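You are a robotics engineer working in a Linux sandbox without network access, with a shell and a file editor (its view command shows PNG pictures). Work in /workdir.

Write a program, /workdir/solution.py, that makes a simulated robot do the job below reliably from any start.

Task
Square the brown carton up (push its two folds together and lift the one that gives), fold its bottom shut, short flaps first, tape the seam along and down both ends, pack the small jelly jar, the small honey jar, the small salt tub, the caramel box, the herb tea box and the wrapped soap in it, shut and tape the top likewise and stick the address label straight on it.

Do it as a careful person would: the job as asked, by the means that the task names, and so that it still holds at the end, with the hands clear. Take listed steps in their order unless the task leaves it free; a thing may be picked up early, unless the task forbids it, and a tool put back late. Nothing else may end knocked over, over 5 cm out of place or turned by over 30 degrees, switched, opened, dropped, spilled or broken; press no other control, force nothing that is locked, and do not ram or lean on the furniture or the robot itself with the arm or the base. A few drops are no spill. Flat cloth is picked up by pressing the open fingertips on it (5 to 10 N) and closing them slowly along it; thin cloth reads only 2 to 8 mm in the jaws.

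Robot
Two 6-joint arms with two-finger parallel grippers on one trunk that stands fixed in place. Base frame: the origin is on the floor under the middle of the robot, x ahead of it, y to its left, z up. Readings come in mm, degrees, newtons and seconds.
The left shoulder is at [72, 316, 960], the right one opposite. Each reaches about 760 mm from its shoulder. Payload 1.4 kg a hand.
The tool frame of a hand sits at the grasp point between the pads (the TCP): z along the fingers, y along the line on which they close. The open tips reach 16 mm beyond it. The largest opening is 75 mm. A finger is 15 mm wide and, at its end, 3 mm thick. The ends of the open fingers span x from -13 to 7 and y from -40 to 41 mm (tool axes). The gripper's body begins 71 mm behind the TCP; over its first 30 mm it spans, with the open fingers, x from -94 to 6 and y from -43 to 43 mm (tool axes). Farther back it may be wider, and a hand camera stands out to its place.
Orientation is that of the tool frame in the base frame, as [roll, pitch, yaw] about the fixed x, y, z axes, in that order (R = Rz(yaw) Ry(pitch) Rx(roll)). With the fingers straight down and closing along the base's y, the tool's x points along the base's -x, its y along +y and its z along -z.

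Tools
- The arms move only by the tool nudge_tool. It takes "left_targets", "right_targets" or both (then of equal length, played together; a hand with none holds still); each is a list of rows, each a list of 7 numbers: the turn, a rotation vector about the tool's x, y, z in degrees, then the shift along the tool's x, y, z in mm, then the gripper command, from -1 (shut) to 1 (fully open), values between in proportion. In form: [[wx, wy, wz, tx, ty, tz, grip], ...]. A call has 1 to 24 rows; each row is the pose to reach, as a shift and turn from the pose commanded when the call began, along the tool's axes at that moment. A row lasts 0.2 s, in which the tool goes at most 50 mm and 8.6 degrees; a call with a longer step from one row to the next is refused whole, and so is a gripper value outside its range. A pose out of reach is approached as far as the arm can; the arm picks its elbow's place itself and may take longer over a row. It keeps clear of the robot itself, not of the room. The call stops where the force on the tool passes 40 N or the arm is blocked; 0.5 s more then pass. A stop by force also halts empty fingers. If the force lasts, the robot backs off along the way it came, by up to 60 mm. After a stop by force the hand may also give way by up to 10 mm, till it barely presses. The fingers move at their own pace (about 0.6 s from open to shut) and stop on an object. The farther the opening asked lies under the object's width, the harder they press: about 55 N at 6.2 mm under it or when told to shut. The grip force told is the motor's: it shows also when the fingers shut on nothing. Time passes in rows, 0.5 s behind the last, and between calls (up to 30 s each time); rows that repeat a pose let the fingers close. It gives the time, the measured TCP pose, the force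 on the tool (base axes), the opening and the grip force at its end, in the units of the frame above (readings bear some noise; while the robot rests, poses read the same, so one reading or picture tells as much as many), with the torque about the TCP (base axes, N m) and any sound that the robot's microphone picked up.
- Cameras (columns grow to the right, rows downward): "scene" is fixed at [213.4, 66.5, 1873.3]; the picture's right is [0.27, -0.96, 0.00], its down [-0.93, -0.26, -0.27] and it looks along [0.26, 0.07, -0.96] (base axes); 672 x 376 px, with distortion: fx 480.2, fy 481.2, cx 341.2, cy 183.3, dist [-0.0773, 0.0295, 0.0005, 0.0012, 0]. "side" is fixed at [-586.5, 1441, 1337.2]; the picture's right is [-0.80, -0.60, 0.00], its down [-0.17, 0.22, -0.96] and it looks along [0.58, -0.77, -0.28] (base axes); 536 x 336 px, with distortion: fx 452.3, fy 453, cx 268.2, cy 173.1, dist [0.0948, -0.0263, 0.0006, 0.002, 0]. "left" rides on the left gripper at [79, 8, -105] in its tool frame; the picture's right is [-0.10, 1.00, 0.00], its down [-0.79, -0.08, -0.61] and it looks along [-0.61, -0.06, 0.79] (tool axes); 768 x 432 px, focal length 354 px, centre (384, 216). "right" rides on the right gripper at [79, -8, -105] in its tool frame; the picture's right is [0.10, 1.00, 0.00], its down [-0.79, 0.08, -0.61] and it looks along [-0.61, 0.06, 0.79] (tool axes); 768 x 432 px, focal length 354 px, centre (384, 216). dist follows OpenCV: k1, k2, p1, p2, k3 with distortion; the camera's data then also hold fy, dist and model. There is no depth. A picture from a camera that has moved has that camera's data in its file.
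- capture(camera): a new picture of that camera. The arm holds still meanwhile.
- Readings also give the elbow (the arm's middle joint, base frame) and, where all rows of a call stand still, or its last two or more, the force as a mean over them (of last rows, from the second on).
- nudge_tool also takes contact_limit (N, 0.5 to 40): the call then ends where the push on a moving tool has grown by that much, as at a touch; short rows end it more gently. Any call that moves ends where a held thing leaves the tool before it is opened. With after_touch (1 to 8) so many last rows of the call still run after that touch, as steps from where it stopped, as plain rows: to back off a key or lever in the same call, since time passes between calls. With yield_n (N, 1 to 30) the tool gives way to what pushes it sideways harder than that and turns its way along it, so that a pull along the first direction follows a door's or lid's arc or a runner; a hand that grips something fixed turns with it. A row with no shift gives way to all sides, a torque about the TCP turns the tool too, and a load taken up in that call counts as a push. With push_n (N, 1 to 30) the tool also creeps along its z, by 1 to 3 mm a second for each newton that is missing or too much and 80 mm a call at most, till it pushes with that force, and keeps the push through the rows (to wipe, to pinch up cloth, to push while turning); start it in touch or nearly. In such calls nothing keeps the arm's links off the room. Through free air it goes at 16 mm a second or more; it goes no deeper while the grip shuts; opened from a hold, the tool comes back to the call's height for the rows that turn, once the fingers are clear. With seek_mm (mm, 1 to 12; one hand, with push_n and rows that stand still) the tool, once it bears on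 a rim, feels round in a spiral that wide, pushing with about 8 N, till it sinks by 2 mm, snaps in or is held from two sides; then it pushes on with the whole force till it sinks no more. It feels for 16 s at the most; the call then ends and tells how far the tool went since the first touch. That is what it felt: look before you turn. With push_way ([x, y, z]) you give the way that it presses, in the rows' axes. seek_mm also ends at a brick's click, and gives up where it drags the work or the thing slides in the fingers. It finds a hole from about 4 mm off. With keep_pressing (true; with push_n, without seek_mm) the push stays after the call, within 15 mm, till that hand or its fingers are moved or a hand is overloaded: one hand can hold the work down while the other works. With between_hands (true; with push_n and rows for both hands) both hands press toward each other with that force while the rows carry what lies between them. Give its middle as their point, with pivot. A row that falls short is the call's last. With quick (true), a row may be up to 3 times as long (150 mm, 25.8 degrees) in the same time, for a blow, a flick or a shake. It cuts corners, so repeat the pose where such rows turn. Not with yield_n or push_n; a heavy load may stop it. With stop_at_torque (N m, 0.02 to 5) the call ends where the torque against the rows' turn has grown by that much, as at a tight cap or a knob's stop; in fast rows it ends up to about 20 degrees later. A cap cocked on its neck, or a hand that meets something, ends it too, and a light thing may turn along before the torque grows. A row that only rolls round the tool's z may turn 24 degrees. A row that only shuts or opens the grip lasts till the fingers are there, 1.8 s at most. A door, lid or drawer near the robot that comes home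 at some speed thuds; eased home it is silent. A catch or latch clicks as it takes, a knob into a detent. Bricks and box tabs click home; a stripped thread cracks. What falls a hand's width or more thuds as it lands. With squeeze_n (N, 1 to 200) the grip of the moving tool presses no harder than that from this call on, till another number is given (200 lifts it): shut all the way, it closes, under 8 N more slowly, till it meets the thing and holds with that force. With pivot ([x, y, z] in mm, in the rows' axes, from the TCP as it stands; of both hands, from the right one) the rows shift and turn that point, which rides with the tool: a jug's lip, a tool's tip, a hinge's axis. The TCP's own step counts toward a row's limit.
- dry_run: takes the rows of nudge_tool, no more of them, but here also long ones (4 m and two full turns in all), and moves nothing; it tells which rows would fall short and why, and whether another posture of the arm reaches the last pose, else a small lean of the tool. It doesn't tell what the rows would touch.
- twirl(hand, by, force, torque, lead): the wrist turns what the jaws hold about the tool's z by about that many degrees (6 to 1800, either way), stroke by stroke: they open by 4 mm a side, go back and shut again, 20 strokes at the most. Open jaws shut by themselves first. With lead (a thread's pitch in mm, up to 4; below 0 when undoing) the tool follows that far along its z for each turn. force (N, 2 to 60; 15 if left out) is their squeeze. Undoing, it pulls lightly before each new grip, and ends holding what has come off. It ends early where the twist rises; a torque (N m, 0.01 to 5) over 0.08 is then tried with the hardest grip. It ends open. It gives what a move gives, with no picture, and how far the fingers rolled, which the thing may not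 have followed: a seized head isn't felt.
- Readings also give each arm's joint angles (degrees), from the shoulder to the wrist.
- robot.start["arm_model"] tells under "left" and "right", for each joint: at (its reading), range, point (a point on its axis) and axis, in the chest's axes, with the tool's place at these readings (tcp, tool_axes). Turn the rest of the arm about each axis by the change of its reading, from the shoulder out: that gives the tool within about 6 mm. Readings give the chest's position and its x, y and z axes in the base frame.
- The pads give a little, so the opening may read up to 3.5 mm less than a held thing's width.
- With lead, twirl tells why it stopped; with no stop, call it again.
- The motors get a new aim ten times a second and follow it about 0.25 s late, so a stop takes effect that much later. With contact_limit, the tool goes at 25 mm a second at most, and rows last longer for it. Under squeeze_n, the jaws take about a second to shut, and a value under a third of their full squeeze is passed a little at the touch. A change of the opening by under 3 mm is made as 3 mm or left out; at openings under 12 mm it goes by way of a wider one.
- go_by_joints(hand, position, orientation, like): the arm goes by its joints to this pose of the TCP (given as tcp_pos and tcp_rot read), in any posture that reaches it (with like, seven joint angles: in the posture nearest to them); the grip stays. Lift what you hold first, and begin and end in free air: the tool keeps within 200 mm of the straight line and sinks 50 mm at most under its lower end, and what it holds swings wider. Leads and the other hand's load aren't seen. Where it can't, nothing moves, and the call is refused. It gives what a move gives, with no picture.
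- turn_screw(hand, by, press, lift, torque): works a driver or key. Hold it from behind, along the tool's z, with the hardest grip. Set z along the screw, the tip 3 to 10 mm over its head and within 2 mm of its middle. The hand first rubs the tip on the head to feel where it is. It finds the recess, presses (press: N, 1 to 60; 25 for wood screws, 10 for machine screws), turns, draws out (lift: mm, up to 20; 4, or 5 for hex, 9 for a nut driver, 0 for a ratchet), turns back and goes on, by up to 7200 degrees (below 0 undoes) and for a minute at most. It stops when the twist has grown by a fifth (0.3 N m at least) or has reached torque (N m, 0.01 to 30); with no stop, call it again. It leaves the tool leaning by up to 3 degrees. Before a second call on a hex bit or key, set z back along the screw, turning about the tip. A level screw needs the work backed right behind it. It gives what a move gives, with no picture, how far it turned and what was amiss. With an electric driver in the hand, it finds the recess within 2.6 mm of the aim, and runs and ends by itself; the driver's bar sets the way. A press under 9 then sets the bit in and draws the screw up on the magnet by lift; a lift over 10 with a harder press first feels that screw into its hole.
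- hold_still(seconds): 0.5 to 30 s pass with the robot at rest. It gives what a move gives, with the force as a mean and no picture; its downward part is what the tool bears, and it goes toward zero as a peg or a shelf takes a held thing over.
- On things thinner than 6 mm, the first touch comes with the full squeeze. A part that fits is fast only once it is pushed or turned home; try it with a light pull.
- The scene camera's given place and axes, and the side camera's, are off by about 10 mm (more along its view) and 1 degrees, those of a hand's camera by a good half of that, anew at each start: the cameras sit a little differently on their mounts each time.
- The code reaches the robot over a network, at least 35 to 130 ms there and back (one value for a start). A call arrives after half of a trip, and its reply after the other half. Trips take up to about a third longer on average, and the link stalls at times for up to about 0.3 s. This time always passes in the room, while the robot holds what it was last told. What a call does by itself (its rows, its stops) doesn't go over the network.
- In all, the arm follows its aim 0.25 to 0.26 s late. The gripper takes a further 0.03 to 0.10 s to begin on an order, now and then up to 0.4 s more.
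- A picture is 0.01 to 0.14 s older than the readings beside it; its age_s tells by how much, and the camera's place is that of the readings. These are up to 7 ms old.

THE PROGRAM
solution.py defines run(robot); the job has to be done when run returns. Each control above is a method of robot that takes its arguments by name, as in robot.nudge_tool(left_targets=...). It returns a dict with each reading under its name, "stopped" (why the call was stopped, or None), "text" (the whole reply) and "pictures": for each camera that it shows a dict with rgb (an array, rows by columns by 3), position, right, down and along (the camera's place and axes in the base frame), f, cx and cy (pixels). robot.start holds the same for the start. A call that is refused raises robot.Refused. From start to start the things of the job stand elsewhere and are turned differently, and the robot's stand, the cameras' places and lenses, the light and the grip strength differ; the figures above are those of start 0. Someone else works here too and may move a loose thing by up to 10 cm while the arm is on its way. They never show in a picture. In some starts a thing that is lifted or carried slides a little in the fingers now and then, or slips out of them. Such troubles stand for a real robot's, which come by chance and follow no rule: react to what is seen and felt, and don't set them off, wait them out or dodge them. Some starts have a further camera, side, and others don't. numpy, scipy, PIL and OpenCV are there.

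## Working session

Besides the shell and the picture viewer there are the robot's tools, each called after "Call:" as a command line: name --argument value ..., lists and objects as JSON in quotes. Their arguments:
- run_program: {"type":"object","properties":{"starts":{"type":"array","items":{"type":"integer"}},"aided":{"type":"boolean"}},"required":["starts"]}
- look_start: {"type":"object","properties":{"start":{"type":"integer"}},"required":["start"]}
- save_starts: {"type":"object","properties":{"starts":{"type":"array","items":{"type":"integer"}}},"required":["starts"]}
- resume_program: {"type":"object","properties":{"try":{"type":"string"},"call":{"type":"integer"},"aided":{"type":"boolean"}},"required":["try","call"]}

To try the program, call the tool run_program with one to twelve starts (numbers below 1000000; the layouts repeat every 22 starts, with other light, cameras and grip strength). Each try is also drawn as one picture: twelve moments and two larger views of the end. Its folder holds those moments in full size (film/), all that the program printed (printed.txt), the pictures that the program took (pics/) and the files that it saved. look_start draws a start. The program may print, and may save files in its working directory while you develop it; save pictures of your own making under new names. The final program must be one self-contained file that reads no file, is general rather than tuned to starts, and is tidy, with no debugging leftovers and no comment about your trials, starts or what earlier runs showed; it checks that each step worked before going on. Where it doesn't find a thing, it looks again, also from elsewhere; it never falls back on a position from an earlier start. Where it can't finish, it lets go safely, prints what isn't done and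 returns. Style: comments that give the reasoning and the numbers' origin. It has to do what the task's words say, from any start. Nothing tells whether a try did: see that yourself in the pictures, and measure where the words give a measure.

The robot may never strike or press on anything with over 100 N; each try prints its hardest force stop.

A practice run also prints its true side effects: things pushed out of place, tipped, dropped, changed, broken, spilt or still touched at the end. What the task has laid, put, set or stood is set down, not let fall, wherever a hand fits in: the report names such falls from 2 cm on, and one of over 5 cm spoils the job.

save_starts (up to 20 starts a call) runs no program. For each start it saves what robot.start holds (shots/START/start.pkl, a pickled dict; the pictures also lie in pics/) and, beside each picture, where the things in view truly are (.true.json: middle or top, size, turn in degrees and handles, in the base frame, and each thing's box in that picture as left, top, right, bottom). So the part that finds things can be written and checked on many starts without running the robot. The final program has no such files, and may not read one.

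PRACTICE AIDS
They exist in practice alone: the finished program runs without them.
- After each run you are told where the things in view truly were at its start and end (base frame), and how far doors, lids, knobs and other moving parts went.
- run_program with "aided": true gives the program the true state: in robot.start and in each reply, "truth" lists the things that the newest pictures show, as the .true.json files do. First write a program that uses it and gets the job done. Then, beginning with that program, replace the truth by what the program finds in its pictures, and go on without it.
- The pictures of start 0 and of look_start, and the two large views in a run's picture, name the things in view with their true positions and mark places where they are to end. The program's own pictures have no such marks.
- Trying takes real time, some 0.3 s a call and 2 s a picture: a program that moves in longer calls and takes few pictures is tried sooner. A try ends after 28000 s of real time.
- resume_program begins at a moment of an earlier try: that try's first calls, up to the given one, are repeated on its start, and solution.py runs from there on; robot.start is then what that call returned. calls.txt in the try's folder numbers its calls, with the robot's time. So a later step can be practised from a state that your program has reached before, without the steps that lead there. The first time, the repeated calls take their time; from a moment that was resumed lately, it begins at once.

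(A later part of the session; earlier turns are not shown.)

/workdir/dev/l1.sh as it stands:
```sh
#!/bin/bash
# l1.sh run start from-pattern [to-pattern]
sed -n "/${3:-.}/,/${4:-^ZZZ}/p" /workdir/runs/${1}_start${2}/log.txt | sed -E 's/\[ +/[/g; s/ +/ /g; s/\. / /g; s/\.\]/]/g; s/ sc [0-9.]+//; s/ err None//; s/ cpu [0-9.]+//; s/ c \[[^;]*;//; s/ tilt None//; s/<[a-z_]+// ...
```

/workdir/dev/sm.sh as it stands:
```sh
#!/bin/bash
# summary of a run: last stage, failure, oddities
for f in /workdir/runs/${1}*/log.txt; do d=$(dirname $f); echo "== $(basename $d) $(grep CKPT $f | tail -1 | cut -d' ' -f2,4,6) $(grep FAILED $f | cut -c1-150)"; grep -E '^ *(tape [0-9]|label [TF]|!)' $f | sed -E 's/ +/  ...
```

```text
truly, at the start (base frame, mm): brown carton middle [505.0, 40.0, 722.0], turned -76.0 degrees; small jelly jar middle [498.0, 254.0, 751.0], turned -110.0 degrees; brown carton inside top [462.0, 29.0, 798.0], turned -76.0 degrees; small honey jar middle [543.0, 456.0, 751.0], turned -111.0 degrees; small salt tub middle [417.0, 254.0, 750.0], turned -90.0 degrees; caramel box middle [398.0, -213.0, 750.0], turned 176.0 degrees; herb tea box middle [437.0, -357.0, 752.0], turned 25.0 degrees; wrapped soap middle [412.0, -453.0, 737.0], turned -157.0 degrees; address label middle [698.0, 325.0, 795.0], turned -122.0 degrees; brown carton back bottom flap middle [456.0, -127.0, 731.0], turned to 0.0 degrees (shut 90.0, open 0.0); brown carton right bottom flap middle [469.0, -160.0, 724.0], turned to -0.0 degrees (shut 90.0, open 0.0); brown carton back wall middle [542.0, -105.0, 731.0], turned to 178.0 degrees (shut 90.0, open 0.0); brown carton front bottom flap middle [419.0, 18.0, 722.0], turned to 0.0 degrees (shut 90.0, open 0.0); brown carton right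 wall middle [551.0, -139.0, 724.0], turned to 2.0 degrees (shut 90.0, open 0.0); brown carton left bottom flap middle [414.0, 53.0, 728.0], turned to 0.0 degrees (shut 90.0, open 0.0); brown carton left wall middle [496.0, 74.0, 728.0], turned to 2.0 degrees (shut 90.0, open 0.0)
truly, at the end (base frame, mm): brown carton middle [456.0, -118.0, 772.0], turned 146.0 degrees; small jelly jar middle [584.0, -60.0, 758.0], turned 29.0 degrees; brown carton inside top [500.0, -54.0, 728.0], turned 146.0 degrees; small honey jar middle [471.0, 10.0, 758.0], turned 4.0 degrees; small salt tub middle [538.0, -21.0, 755.0], turned 173.0 degrees; caramel box middle [420.0, -58.0, 757.0], turned -37.0 degrees; herb tea box middle [537.0, -122.0, 759.0], turned 52.0 degrees; wrapped soap middle [488.0, -79.0, 740.0], turned 142.0 degrees; address label middle [524.0, -26.0, 825.0], turned -123.0 degrees; brown carton front top flap middle [478.0, -86.0, 823.0], turned to 90.3 degrees (shut 90.0, open 0.0); brown carton right top flap middle [438.0, -11.0, 819.0], turned to 90.0 degrees (shut 90.0, open 0.0); brown carton right wall middle [406.0, 10.0, 772.0], turned to 88.6 degrees (shut 90.0, open 0.0); brown carton left top flap middle [559.0, -96.0, 819.0], turned to 90.0 degrees (shut 90.0, open 0.0); brown carton back top flap middle [518.0, -20.0, 823.0], turned to 90.3 degrees (shut 90.0, open 0.0)
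truly, parts that move: brown carton back bottom flap turns from 90 (shut) to 0 (open) degrees: 0 at the start, -1.4 to 90.3 on the way, 90 at the end; brown carton right bottom flap turns from 90 (shut) to 0 (open) degrees: -0 at the start, -0 to 118.3 on the way, 89.7 at the end; brown carton back wall turns from 90 (shut) to 0 (open) degrees: 178 at the start, 45 to 178 on the way, 91.4 at the end; brown carton front bottom flap turns from 90 (shut) to 0 (open) degrees: 0 at the start, -0.1 to 90.3 on the way, 90 at the end; brown carton right wall turns from 90 (shut) to 0 (open) degrees: 2 at the start, 2 to 135 on the way, 88.6 at the end; brown carton left bottom flap turns from 90 (shut) to 0 (open) degrees: 0 at the start, -3.9 to 123.9 on the way, 89.7 at the end; brown carton left wall turns from 90 (shut) to 0 (open) degrees: 2 at the start, 2 to 135 on the way, 88.6 at the end; brown carton right top flap turns from 90 (shut) to 0 (open) degrees: -0 at the start, -0 to 102.9 on the way, 90 at the end
DONE 1119

start 113: the program ran to its end; ended at 1025 s after 794 calls; force stops 0; side effects: none; picture: runs/117_start113/film.png
truly, at the start (base frame, mm): brown carton middle [364.0, 57.0, 722.0], turned -78.0 degrees; small jelly jar middle [370.0, 397.0, 751.0], turned -86.0 degrees; brown carton inside top [320.0, 47.0, 798.0], turned -78.0 degrees; small honey jar middle [318.0, 269.0, 751.0], turned -157.0 degrees; small salt tub middle [610.0, 220.0, 750.0], turned 178.0 degrees; caramel box middle [320.0, -263.0, 750.0], turned -111.0 degrees; herb tea box middle [301.0, -369.0, 752.0], turned -13.0 degrees; wrapped soap middle [303.0, -492.0, 737.0], turned 139.0 degrees; address label middle [504.0, 385.0, 795.0], turned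 -78.0 degrees; brown carton back bottom flap middle [309.0, -109.0, 731.0], turned to 0.0 degrees (shut 90.0, open 0.0); brown carton left bottom flap middle [273.0, 73.0, 728.0], turned to 0.0 degrees (shut 90.0, open 0.0); brown carton left wall middle [356.0, 91.0, 728.0], turned to 2.0 degrees (shut 90.0, open 0.0); brown carton front bottom flap middle [277.0, 38.0, 722.0], turned to 0.0 degrees (shut 90.0, open 0.0); brown carton back wall middle [396.0, -90.0, 731.0], turned to 178.0 degrees (shut 90.0, open 0.0); brown carton left top flap middle [439.0, 109.0, 728.0], turned to 0.0 degrees (shut 90.0, open 0.0); brown carton front top flap middle [451.0, 76.0, 722.0], turned to 0.0 degrees (shut 90.0, open 0.0)
truly, at the end (base frame, mm): brown carton middle [468.0, -114.0, 772.0], turned 149.0 degrees; small jelly jar middle [595.0, -53.0, 758.0], turned 51.0 degrees; brown carton inside top [507.0, -48.0, 728.0], turned 149.0 degrees; small honey jar middle [473.0, 23.0, 758.0], turned -166.0 degrees; small salt tub middle [534.0, -7.0, 753.0], turned 91.0 degrees; caramel box middle [432.0, -48.0, 757.0], turned -120.0 degrees; herb tea box middle [541.0, -112.0, 759.0], turned -34.0 degrees; wrapped soap middle [494.0, -73.0, 740.0], turned 150.0 degrees; address label middle [524.0, -18.0, 825.0], turned -121.0 degrees; label feeder middle [529.0, 391.0, 757.0], turned -78.0 degrees; red tape gun middle [531.0, -328.0, 749.0], turned 52.0 degrees; brown carton front top flap middle [487.0, -81.0, 823.0], turned to 90.3 degrees (shut 90.0, open 0.0); brown carton right top flap middle [442.0, -9.0, 819.0], turned to 90.0 degrees (shut 90.0, open 0.0); brown carton right wall middle [409.0, 10.0, 772.0], turned to 88.6 degrees (shut 90.0, open 0.0);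 brown carton front bottom flap middle [487.0, -81.0, 722.0], turned to 90.0 degrees (shut 90.0, open 0.0); brown carton left top flap middle [568.0, -85.0, 819.0], turned to 90.0 degrees (shut 90.0, open 0.0)
truly, parts that move: brown carton back bottom flap turns from 90 (shut) to 0 (open) degrees: 0 at the start, -1.4 to 90.3 on the way, 90 at the end; brown carton left bottom flap turns from 90 (shut) to 0 (open) degrees: 0 at the start, -4.1 to 103.8 on the way, 89.7 at the end; brown carton left wall turns from 90 (shut) to 0 (open) degrees: 2 at the start, 2 to 135 on the way, 88.6 at the end; brown carton front bottom flap turns from 90 (shut) to 0 (open) degrees: 0 at the start, 0 to 90.3 on the way, 90 at the end; brown carton back wall turns from 90 (shut) to 0 (open) degrees: 178 at the start, 45 to 178 on the way, 91.4 at the end; brown carton left top flap turns from 90 (shut) to 0 (open) degrees: 0 at the start, 0 to 103.3 on the way, 90 at the end; brown carton front top flap turns from 90 (shut) to 0 (open) degrees: 0 at the start, -2.5 to 90.3 on the way, 90.3 at the end; brown carton right bottom flap turns from 90 (shut) to 0 (open) degrees: -0 at the start, -0 to 120.6 on the way, 89.8 at the end
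DONE 1025

start 114: the program ran to its end; ended at 978 s after 788 calls; force stops 0; side effects: none; picture: runs/117_start114/film.png
truly, at the start (base frame, mm): brown carton middle [474.0, 34.0, 722.0], turned -113.0 degrees; small jelly jar middle [358.0, 284.0, 751.0], turned -172.0 degrees; brown carton inside top [433.0, 52.0, 798.0], turned -113.0 degrees; small honey jar middle [567.0, 372.0, 751.0], turned -87.0 degrees; small salt tub middle [332.0, 403.0, 750.0], turned 77.0 degrees; caramel box middle [315.0, -237.0, 750.0], turned -46.0 degrees; herb tea box middle [315.0, -417.0, 752.0], turned 110.0 degrees; wrapped soap middle [310.0, -554.0, 737.0], turned -158.0 degrees; address label middle [563.0, 261.0, 795.0], turned -111.0 degrees; brown carton back bottom flap middle [333.0, -69.0, 731.0], turned to 0.0 degrees (shut 90.0, open 0.0); brown carton back wall middle [415.0, -104.0, 731.0], turned to 178.0 degrees (shut 90.0, open 0.0); brown carton left bottom flap middle [409.0, 100.0, 728.0], turned to 0.0 degrees (shut 90.0, open 0.0); brown carton front bottom flap middle [392.0, 69.0, 722.0], turned to 0.0 degrees (shut 90.0, open 0.0); brown carton back top flap middle [496.0, -139.0, 731.0], turned to 0.0 degrees (shut 90.0, open 0.0); brown carton left wall middle [487.0, 66.0, 728.0], turned to 2.0 degrees (shut 90.0, open 0.0); brown carton left top flap middle [566.0, 33.0, 728.0], turned to 0.0 degrees (shut 90.0, open 0.0)
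truly, at the end (base frame, mm): brown carton middle [438.0, -121.0, 772.0], turned 149.0 degrees; small jelly jar middle [565.0, -58.0, 758.0], turned 58.0 degrees; brown carton inside top [478.0, -56.0, 728.0], turned 149.0 degrees; small honey jar middle [449.0, 18.0, 758.0], turned 129.0 degrees; small salt tub middle [506.0, -15.0, 753.0], turned -22.0 degrees; caramel box middle [400.0, -54.0, 757.0], turned -30.0 degrees; herb tea box middle [516.0, -128.0, 759.0], turned 148.0 degrees; wrapped soap middle [463.0, -81.0, 740.0], turned 147.0 degrees; address label middle [495.0, -26.0, 825.0], turned -120.0 degrees; brown carton front top flap middle [458.0, -88.0, 823.0], turned to 90.3 degrees (shut 90.0, open 0.0); brown carton right top flap middle [414.0, -16.0, 819.0], turned to 90.0 degrees (shut 90.0, open 0.0); red tape gun middle [543.0, -418.0, 749.0], turned 46.0 degrees; brown carton right wall middle [381.0, 3.0, 772.0], turned to 88.8 degrees (shut 90.0, open 0.0); brown carton left top flap middle [539.0, -93.0, 819.0], turned to 90.0 degrees (shut 90.0, open 0.0); brown carton front bottom flap middle [458.0, -88.0, 722.0], turned to 90.0 degrees (shut 90.0, open 0.0); label feeder middle [588.0, 252.0, 757.0], turned -111.0 degrees
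truly, parts that move: brown carton back bottom flap turns from 90 (shut) to 0 (open) degrees: 0 at the start, -1.4 to 90.3 on the way, 90 at the end; brown carton back wall turns from 90 (shut) to 0 (open) degrees: 178 at the start, 45 to 178 on the way, 91.2 at the end; brown carton left bottom flap turns from 90 (shut) to 0 (open) degrees: 0 at the start, -3 to 108.8 on the way, 89.7 at the end; brown carton front bottom flap turns from 90 (shut) to 0 (open) degrees: 0 at the start, 0 to 90.3 on the way, 90 at the end; brown carton back top flap turns from 90 (shut) to 0 (open) degrees: 0 at the start, -2.6 to 90.3 on the way, 90.3 at the end; brown carton left wall turns from 90 (shut) to 0 (open) degrees: 2 at the start, 2 to 135 on the way, 88.8 at the end; brown carton left top flap turns from 90 (shut) to 0 (open) degrees: 0 at the start, 0 to 103.6 on the way, 90 at the end; brown carton right bottom flap turns from 90 (shut) to 0 (open) degrees: -0 at the start, -0 to 121.6 on the way, 89.7 at the end
DONE 978

start 115: the program ran to its end; ended at 1082 s after 834 calls; force stops 0; side effects: none; picture: runs/117_start115/film.png
truly, at the start (base frame, mm): brown carton middle [375.0, 41.0, 722.0], turned -71.0 degrees; small jelly jar middle [425.0, 487.0, 751.0], turned -49.0 degrees; brown carton inside top [333.0, 26.0, 798.0], turned -71.0 degrees; small honey jar middle [332.0, 524.0, 751.0], turned 158.0 degrees; small salt tub middle [342.0, 341.0, 750.0], turned 165.0 degrees; caramel box middle [320.0, -279.0, 750.0], turned 98.0 degrees; herb tea box middle [358.0, -371.0, 752.0], turned -66.0 degrees; wrapped soap middle [342.0, -502.0, 737.0], turned -157.0 degrees; address label middle [467.0, 282.0, 795.0], turned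 -115.0 degrees; brown carton back bottom flap middle [340.0, -130.0, 731.0], turned to 0.0 degrees (shut 90.0, open 0.0); brown carton back wall middle [424.0, -101.0, 731.0], turned to 178.0 degrees (shut 90.0, open 0.0); brown carton front bottom flap middle [291.0, 12.0, 722.0], turned to 0.0 degrees (shut 90.0, open 0.0); brown carton left bottom flap middle [283.0, 46.0, 728.0], turned to 0.0 degrees (shut 90.0, open 0.0); label feeder middle [491.0, 271.0, 757.0], turned -115.0 degrees; brown carton left wall middle [364.0, 74.0, 728.0], turned to 2.0 degrees (shut 90.0, open 0.0); brown carton left top flap middle [444.0, 102.0, 728.0], turned to 0.0 degrees (shut 90.0, open 0.0)
truly, at the end (base frame, mm): brown carton middle [459.0, -191.0, 772.0], turned 147.0 degrees; small jelly jar middle [588.0, -135.0, 758.0], turned 174.0 degrees; brown carton inside top [501.0, -127.0, 728.0], turned 147.0 degrees; small honey jar middle [468.0, -50.0, 758.0], turned 68.0 degrees; small salt tub middle [525.0, -88.0, 753.0], turned 55.0 degrees; caramel box middle [427.0, -125.0, 757.0], turned 149.0 degrees; herb tea box middle [532.0, -199.0, 759.0], turned -32.0 degrees; wrapped soap middle [489.0, -155.0, 740.0], turned 146.0 degrees; address label middle [515.0, -95.0, 825.0], turned -123.0 degrees; brown carton front top flap middle [480.0, -159.0, 823.0], turned to 90.3 degrees (shut 90.0, open 0.0); label feeder middle [491.0, 271.0, 757.0], turned -115.0 degrees; brown carton right top flap middle [438.0, -86.0, 819.0], turned to 90.0 degrees (shut 90.0, open 0.0); brown carton right wall middle [405.0, -66.0, 772.0], turned to 88.8 degrees (shut 90.0, open 0.0); brown carton front bottom flap middle [480.0, -159.0, 722.0], turned to 90.0 degrees (shut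 90.0, open 0.0); brown carton left top flap middle [561.0, -166.0, 819.0], turned to 90.0 degrees (shut 90.0, open 0.0); brown carton back top flap middle [519.0, -93.0, 823.0], turned to 90.3 degrees (shut 90.0, open 0.0)
truly, parts that move: brown carton back bottom flap turns from 90 (shut) to 0 (open) degrees: 0 at the start, -1 to 90.3 on the way, 90 at the end; brown carton back wall turns from 90 (shut) to 0 (open) degrees: 178 at the start, 45 to 178 on the way, 91.2 at the end; brown carton front bottom flap turns from 90 (shut) to 0 (open) degrees: 0 at the start, 0 to 90.3 on the way, 90 at the end; brown carton left bottom flap turns from 90 (shut) to 0 (open) degrees: 0 at the start, -5.1 to 111 on the way, 89.7 at the end; brown carton left wall turns from 90 (shut) to 0 (open) degrees: 2 at the start, 2 to 135 on the way, 88.8 at the end; brown carton left top flap turns from 90 (shut) to 0 (open) degrees: 0 at the start, 0 to 105.1 on the way, 90 at the end; brown carton right bottom flap turns from 90 (shut) to 0 (open) degrees: -0 at the start, -0 to 123.3 on the way, 89.8 at the end; brown carton back top flap turns from 90 (shut) to 0 (open) degrees: 0 at the start, -2.9 to 90.3 on the way, 90.3 at the end
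DONE 1082

start 116: the program ran to its end; ended at 1090 s after 853 calls; force stops 0; side effects: none; picture: runs/117_start116/film.png
truly, at the start (base frame, mm): brown carton middle [421.0, 178.0, 722.0], turned -93.0 degrees; small jelly jar middle [363.0, 373.0, 751.0], turned -87.0 degrees; brown carton inside top [377.0, 181.0, 798.0], turned -93.0 degrees; small honey jar middle [444.0, 340.0, 751.0], turned -15.0 degrees; small salt tub middle [410.0, 467.0, 750.0], turned 110.0 degrees; caramel box middle [422.0, -165.0, 750.0], turned 171.0 degrees; herb tea box middle [364.0, -297.0, 752.0], turned -58.0 degrees; wrapped soap middle [390.0, -438.0, 737.0], turned 161.0 degrees; address label middle [622.0, 353.0, 795.0], turned -63.0 degrees; brown carton left bottom flap middle [338.0, 218.0, 728.0], turned to 0.0 degrees (shut 90.0, open 0.0); brown carton front bottom flap middle [332.0, 183.0, 722.0], turned to 0.0 degrees (shut 90.0, open 0.0); brown carton left wall middle [423.0, 214.0, 728.0], turned to 2.0 degrees (shut 90.0, open 0.0); brown carton back bottom flap middle [325.0, 33.0, 731.0], turned to 0.0 degrees (shut 90.0, open 0.0); brown carton back wall middle [414.0, 29.0, 731.0], turned to 178.0 degrees (shut 90.0, open 0.0); brown carton left top flap middle [508.0, 209.0, 728.0], turned to 0.0 degrees (shut 90.0, open 0.0); brown carton front top flap middle [510.0, 174.0, 722.0], turned to 0.0 degrees (shut 90.0, open 0.0)
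truly, at the end (base frame, mm): brown carton middle [468.0, -119.0, 772.0], turned 151.0 degrees; small jelly jar middle [591.0, -60.0, 758.0], turned 40.0 degrees; brown carton inside top [505.0, -52.0, 728.0], turned 151.0 degrees; small honey jar middle [471.0, 14.0, 758.0], turned -108.0 degrees; small salt tub middle [532.0, -13.0, 753.0], turned 16.0 degrees; caramel box middle [427.0, -54.0, 757.0], turned -120.0 degrees; herb tea box middle [541.0, -127.0, 759.0], turned -31.0 degrees; wrapped soap middle [492.0, -75.0, 740.0], turned 151.0 degrees; address label middle [522.0, -20.0, 825.0], turned -120.0 degrees; brown carton front top flap middle [486.0, -86.0, 823.0], turned to 90.3 degrees (shut 90.0, open 0.0); brown carton right top flap middle [440.0, -15.0, 819.0], turned to 90.0 degrees (shut 90.0, open 0.0); brown carton right wall middle [406.0, 3.0, 772.0], turned to 88.6 degrees (shut 90.0, open 0.0); brown carton front bottom flap middle [486.0, -86.0, 722.0], turned to 90.0 degrees (shut 90.0, open 0.0); brown carton left top flap middle [568.0, -88.0, 819.0], turned to 90.0 degrees (shut 90.0, open 0.0)
truly, parts that move: brown carton left bottom flap turns from 90 (shut) to 0 (open) degrees: 0 at the start, -4.5 to 103.9 on the way, 89.7 at the end; brown carton front bottom flap turns from 90 (shut) to 0 (open) degrees: 0 at the start, 0 to 90.3 on the way, 90 at the end; brown carton left wall turns from 90 (shut) to 0 (open) degrees: 2 at the start, 2 to 135 on the way, 88.6 at the end; brown carton back bottom flap turns from 90 (shut) to 0 (open) degrees: 0 at the start, -1.4 to 90.3 on the way, 90 at the end; brown carton back wall turns from 90 (shut) to 0 (open) degrees: 178 at the start, 45 to 178 on the way, 91.4 at the end; brown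 carton left top flap turns from 90 (shut) to 0 (open) degrees: 0 at the start, 0 to 103.6 on the way, 90 at the end; brown carton front top flap turns from 90 (shut) to 0 (open) degrees: 0 at the start, -11.5 to 90.3 on the way, 90.3 at the end; brown carton right bottom flap turns from 90 (shut) to 0 (open) degrees: -0 at the start, -0 to 118.6 on the way, 89.7 at the end
DONE 1090

start 117: the program ran to its end; ended at 1180 s after 887 calls; force stops 0; side effects: none; picture: runs/117_start117/film.png
truly, at the start (base frame, mm): brown carton middle [544.0, 194.0, 722.0], turned -102.0 degrees; small jelly jar middle [590.0, 434.0, 751.0], turned 161.0 degrees; brown carton inside top [500.0, 203.0, 798.0], turned -102.0 degrees; small honey jar middle [643.0, 581.0, 751.0], turned 26.0 degrees; small salt tub middle [486.0, 562.0, 750.0], turned 170.0 degrees; caramel box middle [494.0, -109.0, 750.0], turned 178.0 degrees; herb tea box middle [486.0, -194.0, 752.0], turned -64.0 degrees; wrapped soap middle [491.0, -340.0, 737.0], turned 48.0 degrees; address label middle [747.0, 434.0, 795.0], turned -96.0 degrees; brown carton left bottom flap middle [468.0, 245.0, 728.0], turned to 0.0 degrees (shut 90.0, open 0.0); brown carton front bottom flap middle [457.0, 212.0, 722.0], turned to 0.0 degrees (shut 90.0, open 0.0); brown carton left wall middle [551.0, 228.0, 728.0], turned to 2.0 degrees (shut 90.0, open 0.0); brown carton back bottom flap middle [427.0, 65.0, 731.0], turned to 0.0 degrees (shut 90.0, open 0.0); brown carton right bottom flap middle [423.0, 30.0, 724.0], turned to -0.0 degrees (shut 90.0, open 0.0); brown carton back wall middle [514.0, 47.0, 731.0], turned to 178.0 degrees (shut 90.0, open 0.0); brown carton left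 top flap middle [634.0, 211.0, 728.0], turned to 0.0 degrees (shut 90.0, open 0.0)
truly, at the end (base frame, mm): brown carton middle [458.0, -117.0, 772.0], turned 147.0 degrees; small jelly jar middle [590.0, -61.0, 758.0], turned -108.0 degrees; brown carton inside top [500.0, -52.0, 728.0], turned 147.0 degrees; small honey jar middle [472.0, 15.0, 758.0], turned -18.0 degrees; small salt tub middle [533.0, -19.0, 755.0], turned -74.0 degrees; caramel box middle [424.0, -47.0, 757.0], turned 158.0 degrees; herb tea box middle [536.0, -119.0, 759.0], turned -37.0 degrees; wrapped soap middle [492.0, -75.0, 740.0], turned -34.0 degrees; address label middle [520.0, -23.0, 825.0], turned -123.0 degrees; brown carton front top flap middle [479.0, -85.0, 823.0], turned to 90.3 degrees (shut 90.0, open 0.0); brown carton right top flap middle [438.0, -12.0, 819.0], turned to 90.0 degrees (shut 90.0, open 0.0); brown carton right wall middle [406.0, 9.0, 772.0], turned to 89.8 degrees (shut 90.0, open 0.0); brown carton front bottom flap middle [479.0, -85.0, 722.0], turned to 90.0 degrees (shut 90.0, open 0.0); brown carton left top flap middle [562.0, -92.0, 819.0], turned to 90.0 degrees (shut 90.0, open 0.0)
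truly, parts that move: brown carton left bottom flap turns from 90 (shut) to 0 (open) degrees: 0 at the start, -2.7 to 102 on the way, 89.7 at the end; brown carton front bottom flap turns from 90 (shut) to 0 (open) degrees: 0 at the start, -1.4 to 90.3 on the way, 90 at the end; brown carton left wall turns from 90 (shut) to 0 (open) degrees: 2 at the start, 2 to 135 on the way, 89.8 at the end; brown carton back bottom flap turns from 90 (shut) to 0 (open) degrees: 0 at the start, -1.5 to 90.3 on the way, 90 at the end; brown carton right bottom flap turns from 90 (shut) to 0 (open) degrees: -0 at the start, -0 to 122.4 on the way, 89.7 at the end; brown carton back wall turns from 90 (shut) to 0 (open) degrees: 178 at the start, 45 to 178 on the way, 90.2 at the end; brown carton left top flap turns from 90 (shut) to 0 (open) degrees: 0 at the start, 0 to 104.5 on the way, 90 at the end; brown carton right wall turns from 90 (shut) to 0 (open) degrees: 2 at the start, 2 to 135 on the way, 89.8 at the end
DONE 1180

start 118: the program ran to its end; ended at 1053 s after 839 calls; force stops 0; side effects: none; picture: runs/117_start118/film.png
truly, at the start (base frame, mm): brown carton middle [429.0, 125.0, 722.0], turned -61.0 degrees; small jelly jar middle [352.0, 292.0, 751.0], turned 175.0 degrees; brown carton inside top [390.0, 104.0, 798.0], turned -61.0 degrees; small honey jar middle [559.0, 305.0, 751.0], turned 135.0 degrees; small salt tub middle [415.0, 390.0, 750.0], turned -33.0 degrees; caramel box middle [382.0, -145.0, 750.0], turned 130.0 degrees; herb tea box middle [357.0, -277.0, 752.0], turned 31.0 degrees; wrapped soap middle [399.0, -442.0, 737.0], turned 177.0 degrees; address label middle [578.0, 424.0, 795.0], turned -72.0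 degrees; brown carton left wall middle [413.0, 156.0, 728.0], turned to 2.0 degrees (shut 90.0, open 0.0); brown carton left top flap middle [487.0, 197.0, 728.0], turned to 0.0 degrees (shut 90.0, open 0.0); brown carton left bottom flap middle [338.0, 116.0, 728.0], turned to 0.0 degrees (shut 90.0, open 0.0); brown carton back bottom flap middle [423.0, -49.0, 731.0], turned to 0.0 degrees (shut 90.0, open 0.0); brown carton front bottom flap middle [352.0, 83.0, 722.0], turned to 0.0 degrees (shut 90.0, open 0.0); brown carton front top flap middle [507.0, 168.0, 722.0], turned to 0.0 degrees (shut 90.0, open 0.0); brown carton back wall middle [501.0, -6.0, 731.0], turned to 178.0 degrees (shut 90.0, open 0.0)
truly, at the end (base frame, mm): brown carton middle [456.0, -113.0, 772.0], turned 147.0 degrees; small jelly jar middle [585.0, -57.0, 758.0], turned 56.0 degrees; brown carton inside top [498.0, -48.0, 728.0], turned 147.0 degrees; small honey jar middle [466.0, 20.0, 758.0], turned 113.0 degrees; small salt tub middle [522.0, -6.0, 753.0], turned -120.0 degrees; caramel box middle [421.0, -46.0, 757.0], turned 153.0 degrees; herb tea box middle [536.0, -118.0, 759.0], turned 50.0 degrees; wrapped soap middle [485.0, -71.0, 740.0], turned 146.0 degrees; address label middle [519.0, -21.0, 825.0], turned -123.0 degrees; brown carton front top flap middle [477.0, -81.0, 823.0], turned to 90.3 degrees (shut 90.0, open 0.0); brown carton right top flap middle [435.0, -7.0, 819.0], turned to 90.0 degrees (shut 90.0, open 0.0); brown carton right wall middle [403.0, 13.0, 772.0], turned to 88.9 degrees (shut 90.0, open 0.0); brown carton left top flap middle [558.0, -88.0, 819.0], turned to 90.0 degrees (shut 90.0, open 0.0); brown carton front bottom flap middle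 [477.0, -81.0, 722.0], turned to 90.0 degrees (shut 90.0, open 0.0); label feeder middle [603.0, 432.0, 757.0], turned -72.0 degrees; red tape gun middle [597.0, -289.0, 749.0], turned 46.0 degrees
truly, parts that move: brown carton left wall turns from 90 (shut) to 0 (open) degrees: 2 at the start, 2 to 135 on the way, 88.9 at the end; brown carton left top flap turns from 90 (shut) to 0 (open) degrees: 0 at the start, 0 to 104.6 on the way, 90 at the end; brown carton left bottom flap turns from 90 (shut) to 0 (open) degrees: 0 at the start, -5.4 to 103.9 on the way, 89.7 at the end; brown carton back bottom flap turns from 90 (shut) to 0 (open) degrees: 0 at the start, -1.5 to 90.3 on the way, 90 at the end; brown carton front bottom flap turns from 90 (shut) to 0 (open) degrees: 0 at the start, -1.5 to 90.3 on the way, 90 at the end; brown carton front top flap turns from 90 (shut) to 0 (open) degrees: 0 at the start, -1.8 to 90.3 on the way, 90.3 at the end; brown carton back wall turns from 90 (shut) to 0 (open) degrees: 178 at the start, 45 to 178 on the way, 91.1 at the end; brown carton right bottom flap turns from 90 (shut) to 0 (open) degrees: -0 at the start, -0 to 118.5 on the way, 89.7 at the end
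DONE 1053

start 119: the program ran to its end; ended at 108 s after 67 calls; force stops 0; side effects: parcel caramels is still touched; picture: runs/117_start119/film.png
truly, at the start (base frame, mm): brown carton middle [477.0, 170.0, 722.0], turned -54.0 degrees; small jelly jar middle [419.0, 429.0, 751.0], turned -41.0 degrees; brown carton inside top [441.0, 144.0, 798.0], turned -54.0 degrees; small honey jar middle [410.0, 520.0, 751.0], turned 40.0 degrees; small salt tub middle [551.0, 598.0, 750.0], turned -99.0 degrees; caramel box middle [364.0, 2.0, 750.0], turned -71.0 degrees; herb tea box middle [366.0, -135.0, 752.0], turned -157.0 degrees; wrapped soap middle [386.0, -399.0, 737.0], turned -124.0 degrees; address label middle [563.0, 470.0, 795.0], turned -73.0 degrees; brown carton front bottom flap middle [405.0, 119.0, 722.0], turned to 0.0 degrees (shut 90.0, open 0.0); brown carton left bottom flap middle [388.0, 149.0, 728.0], turned to 0.0 degrees (shut 90.0, open 0.0); brown carton back bottom flap middle [493.0, -3.0, 731.0], turned to 0.0 degrees (shut 90.0, open 0.0); brown carton right bottom flap middle [516.0, -29.0, 724.0], turned to -0.0 degrees (shut 90.0, open 0.0); brown carton left wall middle [457.0, 199.0, 728.0], turned to 2.0 degrees (shut 90.0, open 0.0); brown carton back wall middle [565.0, 49.0, 731.0], turned to 178.0 degrees (shut 90.0, open 0.0); red tape gun middle [589.0, -163.0, 749.0], turned 58.0 degrees
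truly, at the end (base frame, mm): brown carton middle [477.0, 172.0, 722.0], turned -55.0 degrees; small jelly jar middle [419.0, 429.0, 751.0], turned -41.0 degrees; brown carton inside top [441.0, 146.0, 798.0], turned -55.0 degrees; small honey jar middle [410.0, 520.0, 751.0], turned 40.0 degrees; small salt tub middle [551.0, 598.0, 750.0], turned -99.0 degrees; caramel box middle [413.0, 223.0, 824.0], turned -100.0 degrees; herb tea box middle [487.0, -412.0, 752.0], turned -157.0 degrees; wrapped soap middle [386.0, -399.0, 737.0], turned -124.0 degrees; address label middle [563.0, 470.0, 795.0], turned -73.0 degrees; brown carton left wall middle [457.0, 200.0, 728.0], turned to 2.0 degrees (shut 90.0, open 0.0); brown carton left bottom flap middle [388.0, 151.0, 728.0], turned to 0.0 degrees (shut 90.0, open 0.0); brown carton front bottom flap middle [405.0, 120.0, 722.0], turned to 0.0 degrees (shut 90.0, open 0.0); brown carton left top flap middle [526.0, 249.0, 728.0], turned to 0.0 degrees (shut 90.0, open 0.0); brown carton front top flap middle [550.0, 223.0, 722.0], turned to 0.0 degrees (shut 90.0, open 0.0); brown carton back wall middle [564.0, 49.0, 731.0], turned to 178.0 degrees (shut 90.0, open 0.0); brown carton back bottom flap middle [491.0, -2.0, 731.0], turned to 0.0 degrees (shut 90.0, open 0.0)
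truly, parts that move: brown carton front bottom flap turns from 90 (shut) to 0 (open) degrees: 0 at the start, 0 to 0 on the way, 0 at the end; brown carton left bottom flap turns from 90 (shut) to 0 (open) degrees: 0 at the start, 0 to 0 on the way, 0 at the end; brown carton back bottom flap turns from 90 (shut) to 0 (open) degrees: 0 at the start, 0 to 0 on the way, 0 at the end; brown carton right bottom flap turns from 90 (shut) to 0 (open) degrees: -0 at the start, -0 to -0 on the way, -0 at the end; brown carton left wall turns from 90 (shut) to 0 (open) degrees: 2 at the start, 2 to 2 on the way, 2 at the end; brown carton back wall turns from 90 (shut) to 0 (open) degrees: 178 at the start, 178 to 178 on the way, 178 at the end; brown carton left top flap turns from 90 (shut) to 0 (open) degrees: 0 at the start, 0 to 0 on the way, 0 at the end; brown carton front top flap turns from 90 (shut) to 0 (open) degrees: 0 at the start, 0 to 0 on the way, 0 at the end
FAILED open Failed('the right arm was stopped on its way')

start 120: the program ran to its end; ended at 1096 s after 857 calls; force stops 0; side effects: none; picture: runs/117_start120/film.png
truly, at the start (base frame, mm): brown carton middle [485.0, 225.0, 722.0], turned -90.0 degrees; small jelly jar middle [508.0, 632.0, 751.0], turned -177.0 degrees; brown carton inside top [440.0, 225.0, 798.0], turned -90.0 degrees; small honey jar middle [442.0, 427.0, 751.0], turned -118.0 degrees; small salt tub middle [437.0, 659.0, 750.0], turned 89.0 degrees; caramel box middle [340.0, -223.0, 750.0], turned -92.0 degrees; herb tea box middle [360.0, -93.0, 752.0], turned -134.0 degrees; wrapped soap middle [357.0, -330.0, 737.0], turned -131.0 degrees; address label middle [555.0, 485.0, 795.0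], turned -90.0 degrees; brown carton right bottom flap middle [400.0, 40.0, 724.0], turned to -0.0 degrees (shut 90.0, open 0.0); brown carton back bottom flap middle [396.0, 75.0, 731.0], turned to 0.0 degrees (shut 90.0, open 0.0); brown carton back wall middle [485.0, 75.0, 731.0], turned to 178.0 degrees (shut 90.0, open 0.0); brown carton front bottom flap middle [396.0, 225.0, 722.0], turned to 0.0 degrees (shut 90.0, open 0.0); brown carton left bottom flap middle [400.0, 260.0, 728.0], turned to 0.0 degrees (shut 90.0, open 0.0); brown carton back top flap middle [574.0, 75.0, 731.0], turned to 0.0 degrees (shut 90.0, open 0.0); brown carton left wall middle [485.0, 260.0, 728.0], turned to 2.0 degrees (shut 90.0, open 0.0)
truly, at the end (base frame, mm): brown carton middle [430.0, -73.0, 772.0], turned 150.0 degrees; small jelly jar middle [561.0, -4.0, 758.0], turned 21.0 degrees; brown carton inside top [469.0, -6.0, 728.0], turned 150.0 degrees; small honey jar middle [434.0, 62.0, 758.0], turned 0.0 degrees; small salt tub middle [496.0, 35.0, 753.0], turned -8.0 degrees; caramel box middle [398.0, -2.0, 757.0], turned -22.0 degrees; herb tea box middle [504.0, -72.0, 759.0], turned -121.0 degrees; wrapped soap middle [459.0, -33.0, 740.0], turned 149.0 degrees; address label middle [488.0, 28.0, 825.0], turned -119.0 degrees; brown carton right wall middle [371.0, 51.0, 772.0], turned to 88.8 degrees (shut 90.0, open 0.0); brown carton right top flap middle [404.0, 32.0, 819.0], turned to 90.0 degrees (shut 90.0, open 0.0); brown carton front top flap middle [449.0, -40.0, 823.0], turned to 90.3 degrees (shut 90.0, open 0.0); brown carton back top flap middle [486.0, 29.0, 823.0], turned to 90.3 degrees (shut 90.0, open 0.0); brown carton back wall middle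 [505.0, 62.0, 772.0], turned to 91.2 degrees (shut 90.0, open 0.0); brown carton left top flap middle [531.0, -43.0, 819.0], turned to 90.0 degrees (shut 90.0, open 0.0); label feeder middle [581.0, 485.0, 757.0], turned -90.0 degrees
truly, parts that move: brown carton right bottom flap turns from 90 (shut) to 0 (open) degrees: -0 at the start, -0 to 115.7 on the way, 89.7 at the end; brown carton back bottom flap turns from 90 (shut) to 0 (open) degrees: 0 at the start, -1.3 to 90.3 on the way, 90 at the end; brown carton back wall turns from 90 (shut) to 0 (open) degrees: 178 at the start, 45 to 178 on the way, 91.2 at the end; brown carton front bottom flap turns from 90 (shut) to 0 (open) degrees: 0 at the start, -1.4 to 90.3 on the way, 90 at the end; brown carton left bottom flap turns from 90 (shut) to 0 (open) degrees: 0 at the start, -2.6 to 103.6 on the way, 89.7 at the end; brown carton back top flap turns from 90 (shut) to 0 (open) degrees: 0 at the start, -2.4 to 90.3 on the way, 90.3 at the end; brown carton left wall turns from 90 (shut) to 0 (open) degrees: 2 at the start, 2 to 135 on the way, 88.8 at the end; brown carton left top flap turns from 90 (shut) to 0 (open) degrees: 0 at the start, 0 to 109.9 on the way, 90 at the end
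DONE 1096
```

```bash
cd /workdir; dev/sm.sh 117 8; grep -E '^places|saw tape gun|fence' runs/117_start111/log.txt | cut -c1-160; dev/l1.sh 117 111 'CKPT seal' | tail -32; dev/l1.sh 117 119 'CKPT open' | tail -32
```

```text
== 117_start110 end 845 1103 
 ! 316 heard: snap
 tape 24 24 23 22 22 20 20 21 21 21 25 -100
 ! 672 heard: snap, rip
 ! 673 heard: snap, rip
 ! 727 heard: snap, rip
 ! 728 heard: snap
 tape 23 23 21 21 21 21 21 20 18 18 24 26
 label True 1.0 [14.4 27.9 1. ]
== 117_start111 seal 229 316 FAILED seal the tape gun is out of reach
 ! 40 stopped in row 1 (right hand): the held thing left the tool; the commanded pose is now the mea
 ! Failed: the tape gun is out of reach
== 117_start112 end 830 1119 
 ! 328 heard: snap
 tape 22 22 22 22 21 21 20 20 20 20 26 22
 ! 698 heard: snap, rip
 ! 702 heard: snap, rip
 ! 754 heard: rip, snap, rip
 ! 755 heard: snap
 tape 20 20 20 21 20 21 19 18 20 21 25 25
 label True 1.0 [20.2 27. 0.4]
== 117_start113 end 794 1025 
 ! 307 heard: snap
 tape 23 22 21 21 22 22 22 21 19 18 25 14
 ! 660 heard: rip, snap, rip
 ! 664 heard: snap, rip
 ! 717 heard: rip, snap, rip
 ! 718 heard: snap
 tape 21 20 21 20 17 16 13 17 15 12 23 24
 label True 1.0 [12.7 28.8 -0.9]
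== 117_start114 end 788 978 
 ! 316 heard: snap
 tape 24 22 21 22 22 22 21 19 17 20 24 27
 ! 711 heard: snap, rip
 ! 712 heard: snap
 tape 20 21 21 20 18 18 17 17 17 20 23 24
 label True 1.0 [14.5 28.7 0.7]
== 117_start115 end 834 1082 
 ! 330 left hand : row 9 (row 9: the arm would meet the other arm; short by 11.0 mm and 2.0 degrees)
 ! 342 heard: snap
 tape 16 20 20 21 20 20 20 19 19 20 20 19
 ! 587 right hand : row 1 (row 1: the arm would meet the other arm; short by 22.0 mm and 2.0 degrees
 ! 703 heard: snap, rip
 ! 704 heard: snap, rip
 ! 705 heard: snap, rip
 ! 757 heard: rip, snap, rip
== 117_start116 end 853 1090 
 ! 310 heard: snap
 tape 22 23 22 21 20 20 19 19 19 19 23 20
 ! 705 heard: snap, rip
 ! 708 heard: snap, rip
 ! 761 heard: snap, rip
 ! 762 heard: snap
 tape 23 22 22 21 21 21 21 18 18 17 22 23
 label True 1.0 [15. 31.2 -0.6]
== 117_start117 end 887 1180 
 ! 339 heard: snap
 tape 23 22 23 23 22 22 23 23 22 23 24 23
 ! 428 stopped in row 6 (left hand): the held thing left the tool; the commanded pose is now the mea
 ! 731 heard: snap, rip
 ! 734 heard: snap, rip
 ! 787 heard: rip, snap, rip
 ! 788 heard: snap
 tape 25 25 24 24 24 23 22 22 21 21 24 26
== 117_start118 end 839 1053 
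 ! 237 stopped in row 2 (right hand): the held thing left the tool; the commanded pose is now the me
 ! Failed: the tape gun slipped out
 tape 6 7 7 11 5 0 3 10 9 4 0 1
 ! 348 heard: snap
 tape 22 22 22 22 22 22 21 21 20 19 25 23
 ! 691 heard: snap, rip
 ! 692 heard: snap, rip
 ! 747 heard: snap, rip
== 117_start119 open 32 33 FAILED open the right arm was stopped on its way
 ! 65 right hand : row 7 (row 7: the arm would meet the other arm; short by 37.0 mm and 7.0 degrees)
 ! 66 right hand : row 1 (row 1: the arm would meet the other arm; short by 36.0 mm and 7.0 degrees)
 ! 67 right hand : row 1 (row 1: the arm would meet the other arm; short by 38.0 mm and 7.0 degrees)
 ! Failed: the right arm was stopped on its way
== 117_start120 end 857 1096 
 ! 323 heard: snap
 ! 325 right hand : row 3 (row 3: the arm would meet the other arm; short by 8.0 mm and 2.0 degrees)
 tape 22 23 24 22 22 21 21 21 21 22 23 24
 ! 685 heard: snap, rip
 ! 687 heard: snap, rip
 ! 738 heard: snap, rip
 ! 739 heard: snap
 tape 24 24 23 23 22 22 23 22 23 22 23 25
== 117_start90 end 893 1168 
 ! Failed: the tape did not take
 tape 6 6 5 9 1 0 5 8 11 2 0 1
 ! 396 heard: snap
 tape 23 23 23 24 24 23 22 22 22 22 25 27
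 ! 760 heard: snap, rip
 ! 763 heard: snap, rip
 ! 816 heard: rip, snap, rip
 ! 817 heard: snap
fence -640.0 edge 347.1206366472073 [-0.  -2.8 -9.4 -0.3  0.1  0.1]
    saw tape gun [ 610. -454.   49.] moved 2 sup 0.71/96 cpu 0.1 err [-1.2  1.4  1.1] 
places [471. -68. -98.] [480. -45. -32.] [480. -45. -32.] [500. -55. -32.] [500. -55. -32.] [460.   5. -32.] [ 618. -471.   50.] [ 609.8 -453.6   49.1]
    saw tape gun [ 619. -471.   50.] moved 0 sup 0.68/91 cpu 0.1 err [-1.4  1.3  0.4] 
    saw tape gun [ 619. -471.   50.] moved 0 sup 0.71/95 cpu 0.1 err [-1.2  0.9  0.3] 
    saw tape gun [ 619. -471.   50.] moved 1 sup 0.72/96 cpu 0.1 err [-0.7  1.3  0.4] 
CKPT seal call 229 t 316
#230 go | l [305 233 985] e[-1 0 -2] f[-1 0.2 1.8] g75
#231 go | r [307 -232 988] e[1 1 1] f[0.2 0.3 0.2] g75
 recognise on flaps [0.86] [498 -35 -27 88 84 85 53 58]
 standing [53 58]
 dq [1 -1.6 2.6 -1.8 0.6 -0.1]
#235 go | l [613 16 837] e[-1 -1 3] f[0 -0.3 -0.7] g0
#236 shove | l [602 1 821] e[-4 2 -13] f[0.3 -0.1 -0.2] g0
#237 shove | l [603 -10 838] e[3 1 3] f[-0.8 0.3 -0.1] g0
#238 shove | l [594 -23 834] e[-1 -1 -1] f[-0.6 0.3 0 ] g0
#239 shove | l [593 -23 833] e[-1 0 -2] f[-0.5 0.3 -0 ] g0
#240 shove | l [593 -23 835] e[-1 0 0] f[-0.2 0.2 0.2] g0
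#241 shove | l [604 -4 839] e[1 1 5] f[-0.7 0.5 0.5] g0
#242 go | l [306 234 989] e[-1 1 2] f[0.5 -0 -2 ] g75
 saw carton [497 -51 -34 88 82 82 52 59] moved 7 sup 0.87/336 cin [491, -51, 891] yaw -34.0; bb=49 fb=53 lb=89 rb=89 ft=2 lt=1 lw=87 rw=87
#246 go | r [630 -464 827] e[2 -2 3] f[0.6 0.1 0.5] g75
 saw tape gun [619 -471 50] moved 0 sup 0.68/91 err [-1.4 1.3 0.4] 
#249 go | r [629 -463 827] e[1 -1 3] f[0.2 0.1 0.1] g75
 saw tape gun [619 -471 50] moved 0 sup 0.71/95 err [-1.2 0.9 0.3] 
#252 go | r [629 -463 827] e[0 -1 3] f[-0.1 0.1 0.2] g75
 saw tape gun [619 -471 50] moved 1 sup 0.72/96 err [-0.7 1.3 0.4] 
 ! Failed: the tape gun is out of reach
FAILED seal the tape gun is out of reach
#41 lay_gun | r [627 -309 732] e[0 -2 -1] f[0.2 0.5 -0.4] g22 CLEAR-5
#42 lay_gun | r [630 -309 732] e[2 -2 1] f[0.7 0.3 -1.6] g22
#43 lay_gun | r [629 -309 731] e[1 -2 0] f[0.4 0.3 -1.3] g75
#44 lay_gun | r [629 -309 817] e[2 -2 -4] f[-0.5 -0.4 2 ] g75
places [447 -137 -103] [480 -45 -32] [450 -35 -32] [500 -55 -32] [490 -55 -32] [460 5 -32] [601 -352 59] [539.6 -243.5 53.9]
#45 go | l [307 233 987] e[1 0 0] f[0.5 -0.7 -1.5] g75
 anchored [0.4 -0.4 0.1 0 -0.7 -0.6] 77
 dq [0.3 -0.7 -0.3 2.8 -0 0.4]
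#47 go | r [302 -234 988] e[-4 -1 1] f[1.1 0.3 -2.3] g75
 saw flat carton [516 114 -55] moved 3 sup 0.92/292 err [-4 3.1 0.5] 
#51 go | r [365 -131 828] e[-1 0 -1] f[0.1 -0.3 -0.3] g75
 saw herb tea box [365 -129 24] moved 2 sup 0.83/71 err [-0.5 5.5 0.7] 
#53 take | r [364 -128 758] e[-1 1 0] f[-0 -0.3 -2.6] g75
#54 take | r [363 -130 756] e[-2 0 -2] f[-0.1 -0 -1.4] g48
#55 take | r [364 -131 836] e[-1 -2 -2] f[-0.2 -0.2 4.1] g48
#56 go | r [487 -407 829] e[0 -2 1] f[-0.3 -0.1 -1 ] g48
#57 put | r [487 -407 760] e[0 -2 2] f[-0.1 -0.4 -3.2] g48 CLEAR0
#58 put | r [487 -408 758] e[-1 -2 0] f[-0.3 -0.2 -2 ] g62
#59 put | r [486 -408 825] e[-2 -3 -3] f[0 0.3 3.1] g62
#60 go | r [361 11 824] e[0 1 -2] f[-0 0.4 1 ] g75
 saw caramel box [362 6 109] moved 1 sup 1.00/73 err [-2 4.4 -0.2] 
#62 take | r [360 12 756] e[-1 1 0] f[-0.2 0.8 -1.4] g75
#63 take | r [359 12 754] e[-2 1 -3] f[-0.3 0.2 -0.6] g39
#64 take | r [359 11 833] e[-2 0 -4] f[-0.5 -1.2 3.3] g39
 ! 65 right hand : row 7 (row 7: the arm would meet the other arm; short by 37.0 mm and 7.0 degrees)
#65 go | r [409 229 825] e[0 0 0] f[0.6 0.7 -1.2] g39 CLEAR-52
 ! 66 right hand : row 1 (row 1: the arm would meet the other arm; short by 36.0 mm and 7.0 degrees)
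#66 go | r [411 233 828] e[0 0 0] f[0.7 1 -1.5] g39 CLEAR-52
 ! 67 right hand : row 1 (row 1: the arm would meet the other arm; short by 38.0 mm and 7.0 degrees)
#67 go | r [411 233 828] e[0 0 0] f[0.6 0.9 -1.6] g39 CLEAR-52
 ! Failed: the right arm was stopped on its way
FAILED open the right arm was stopped on its way
```

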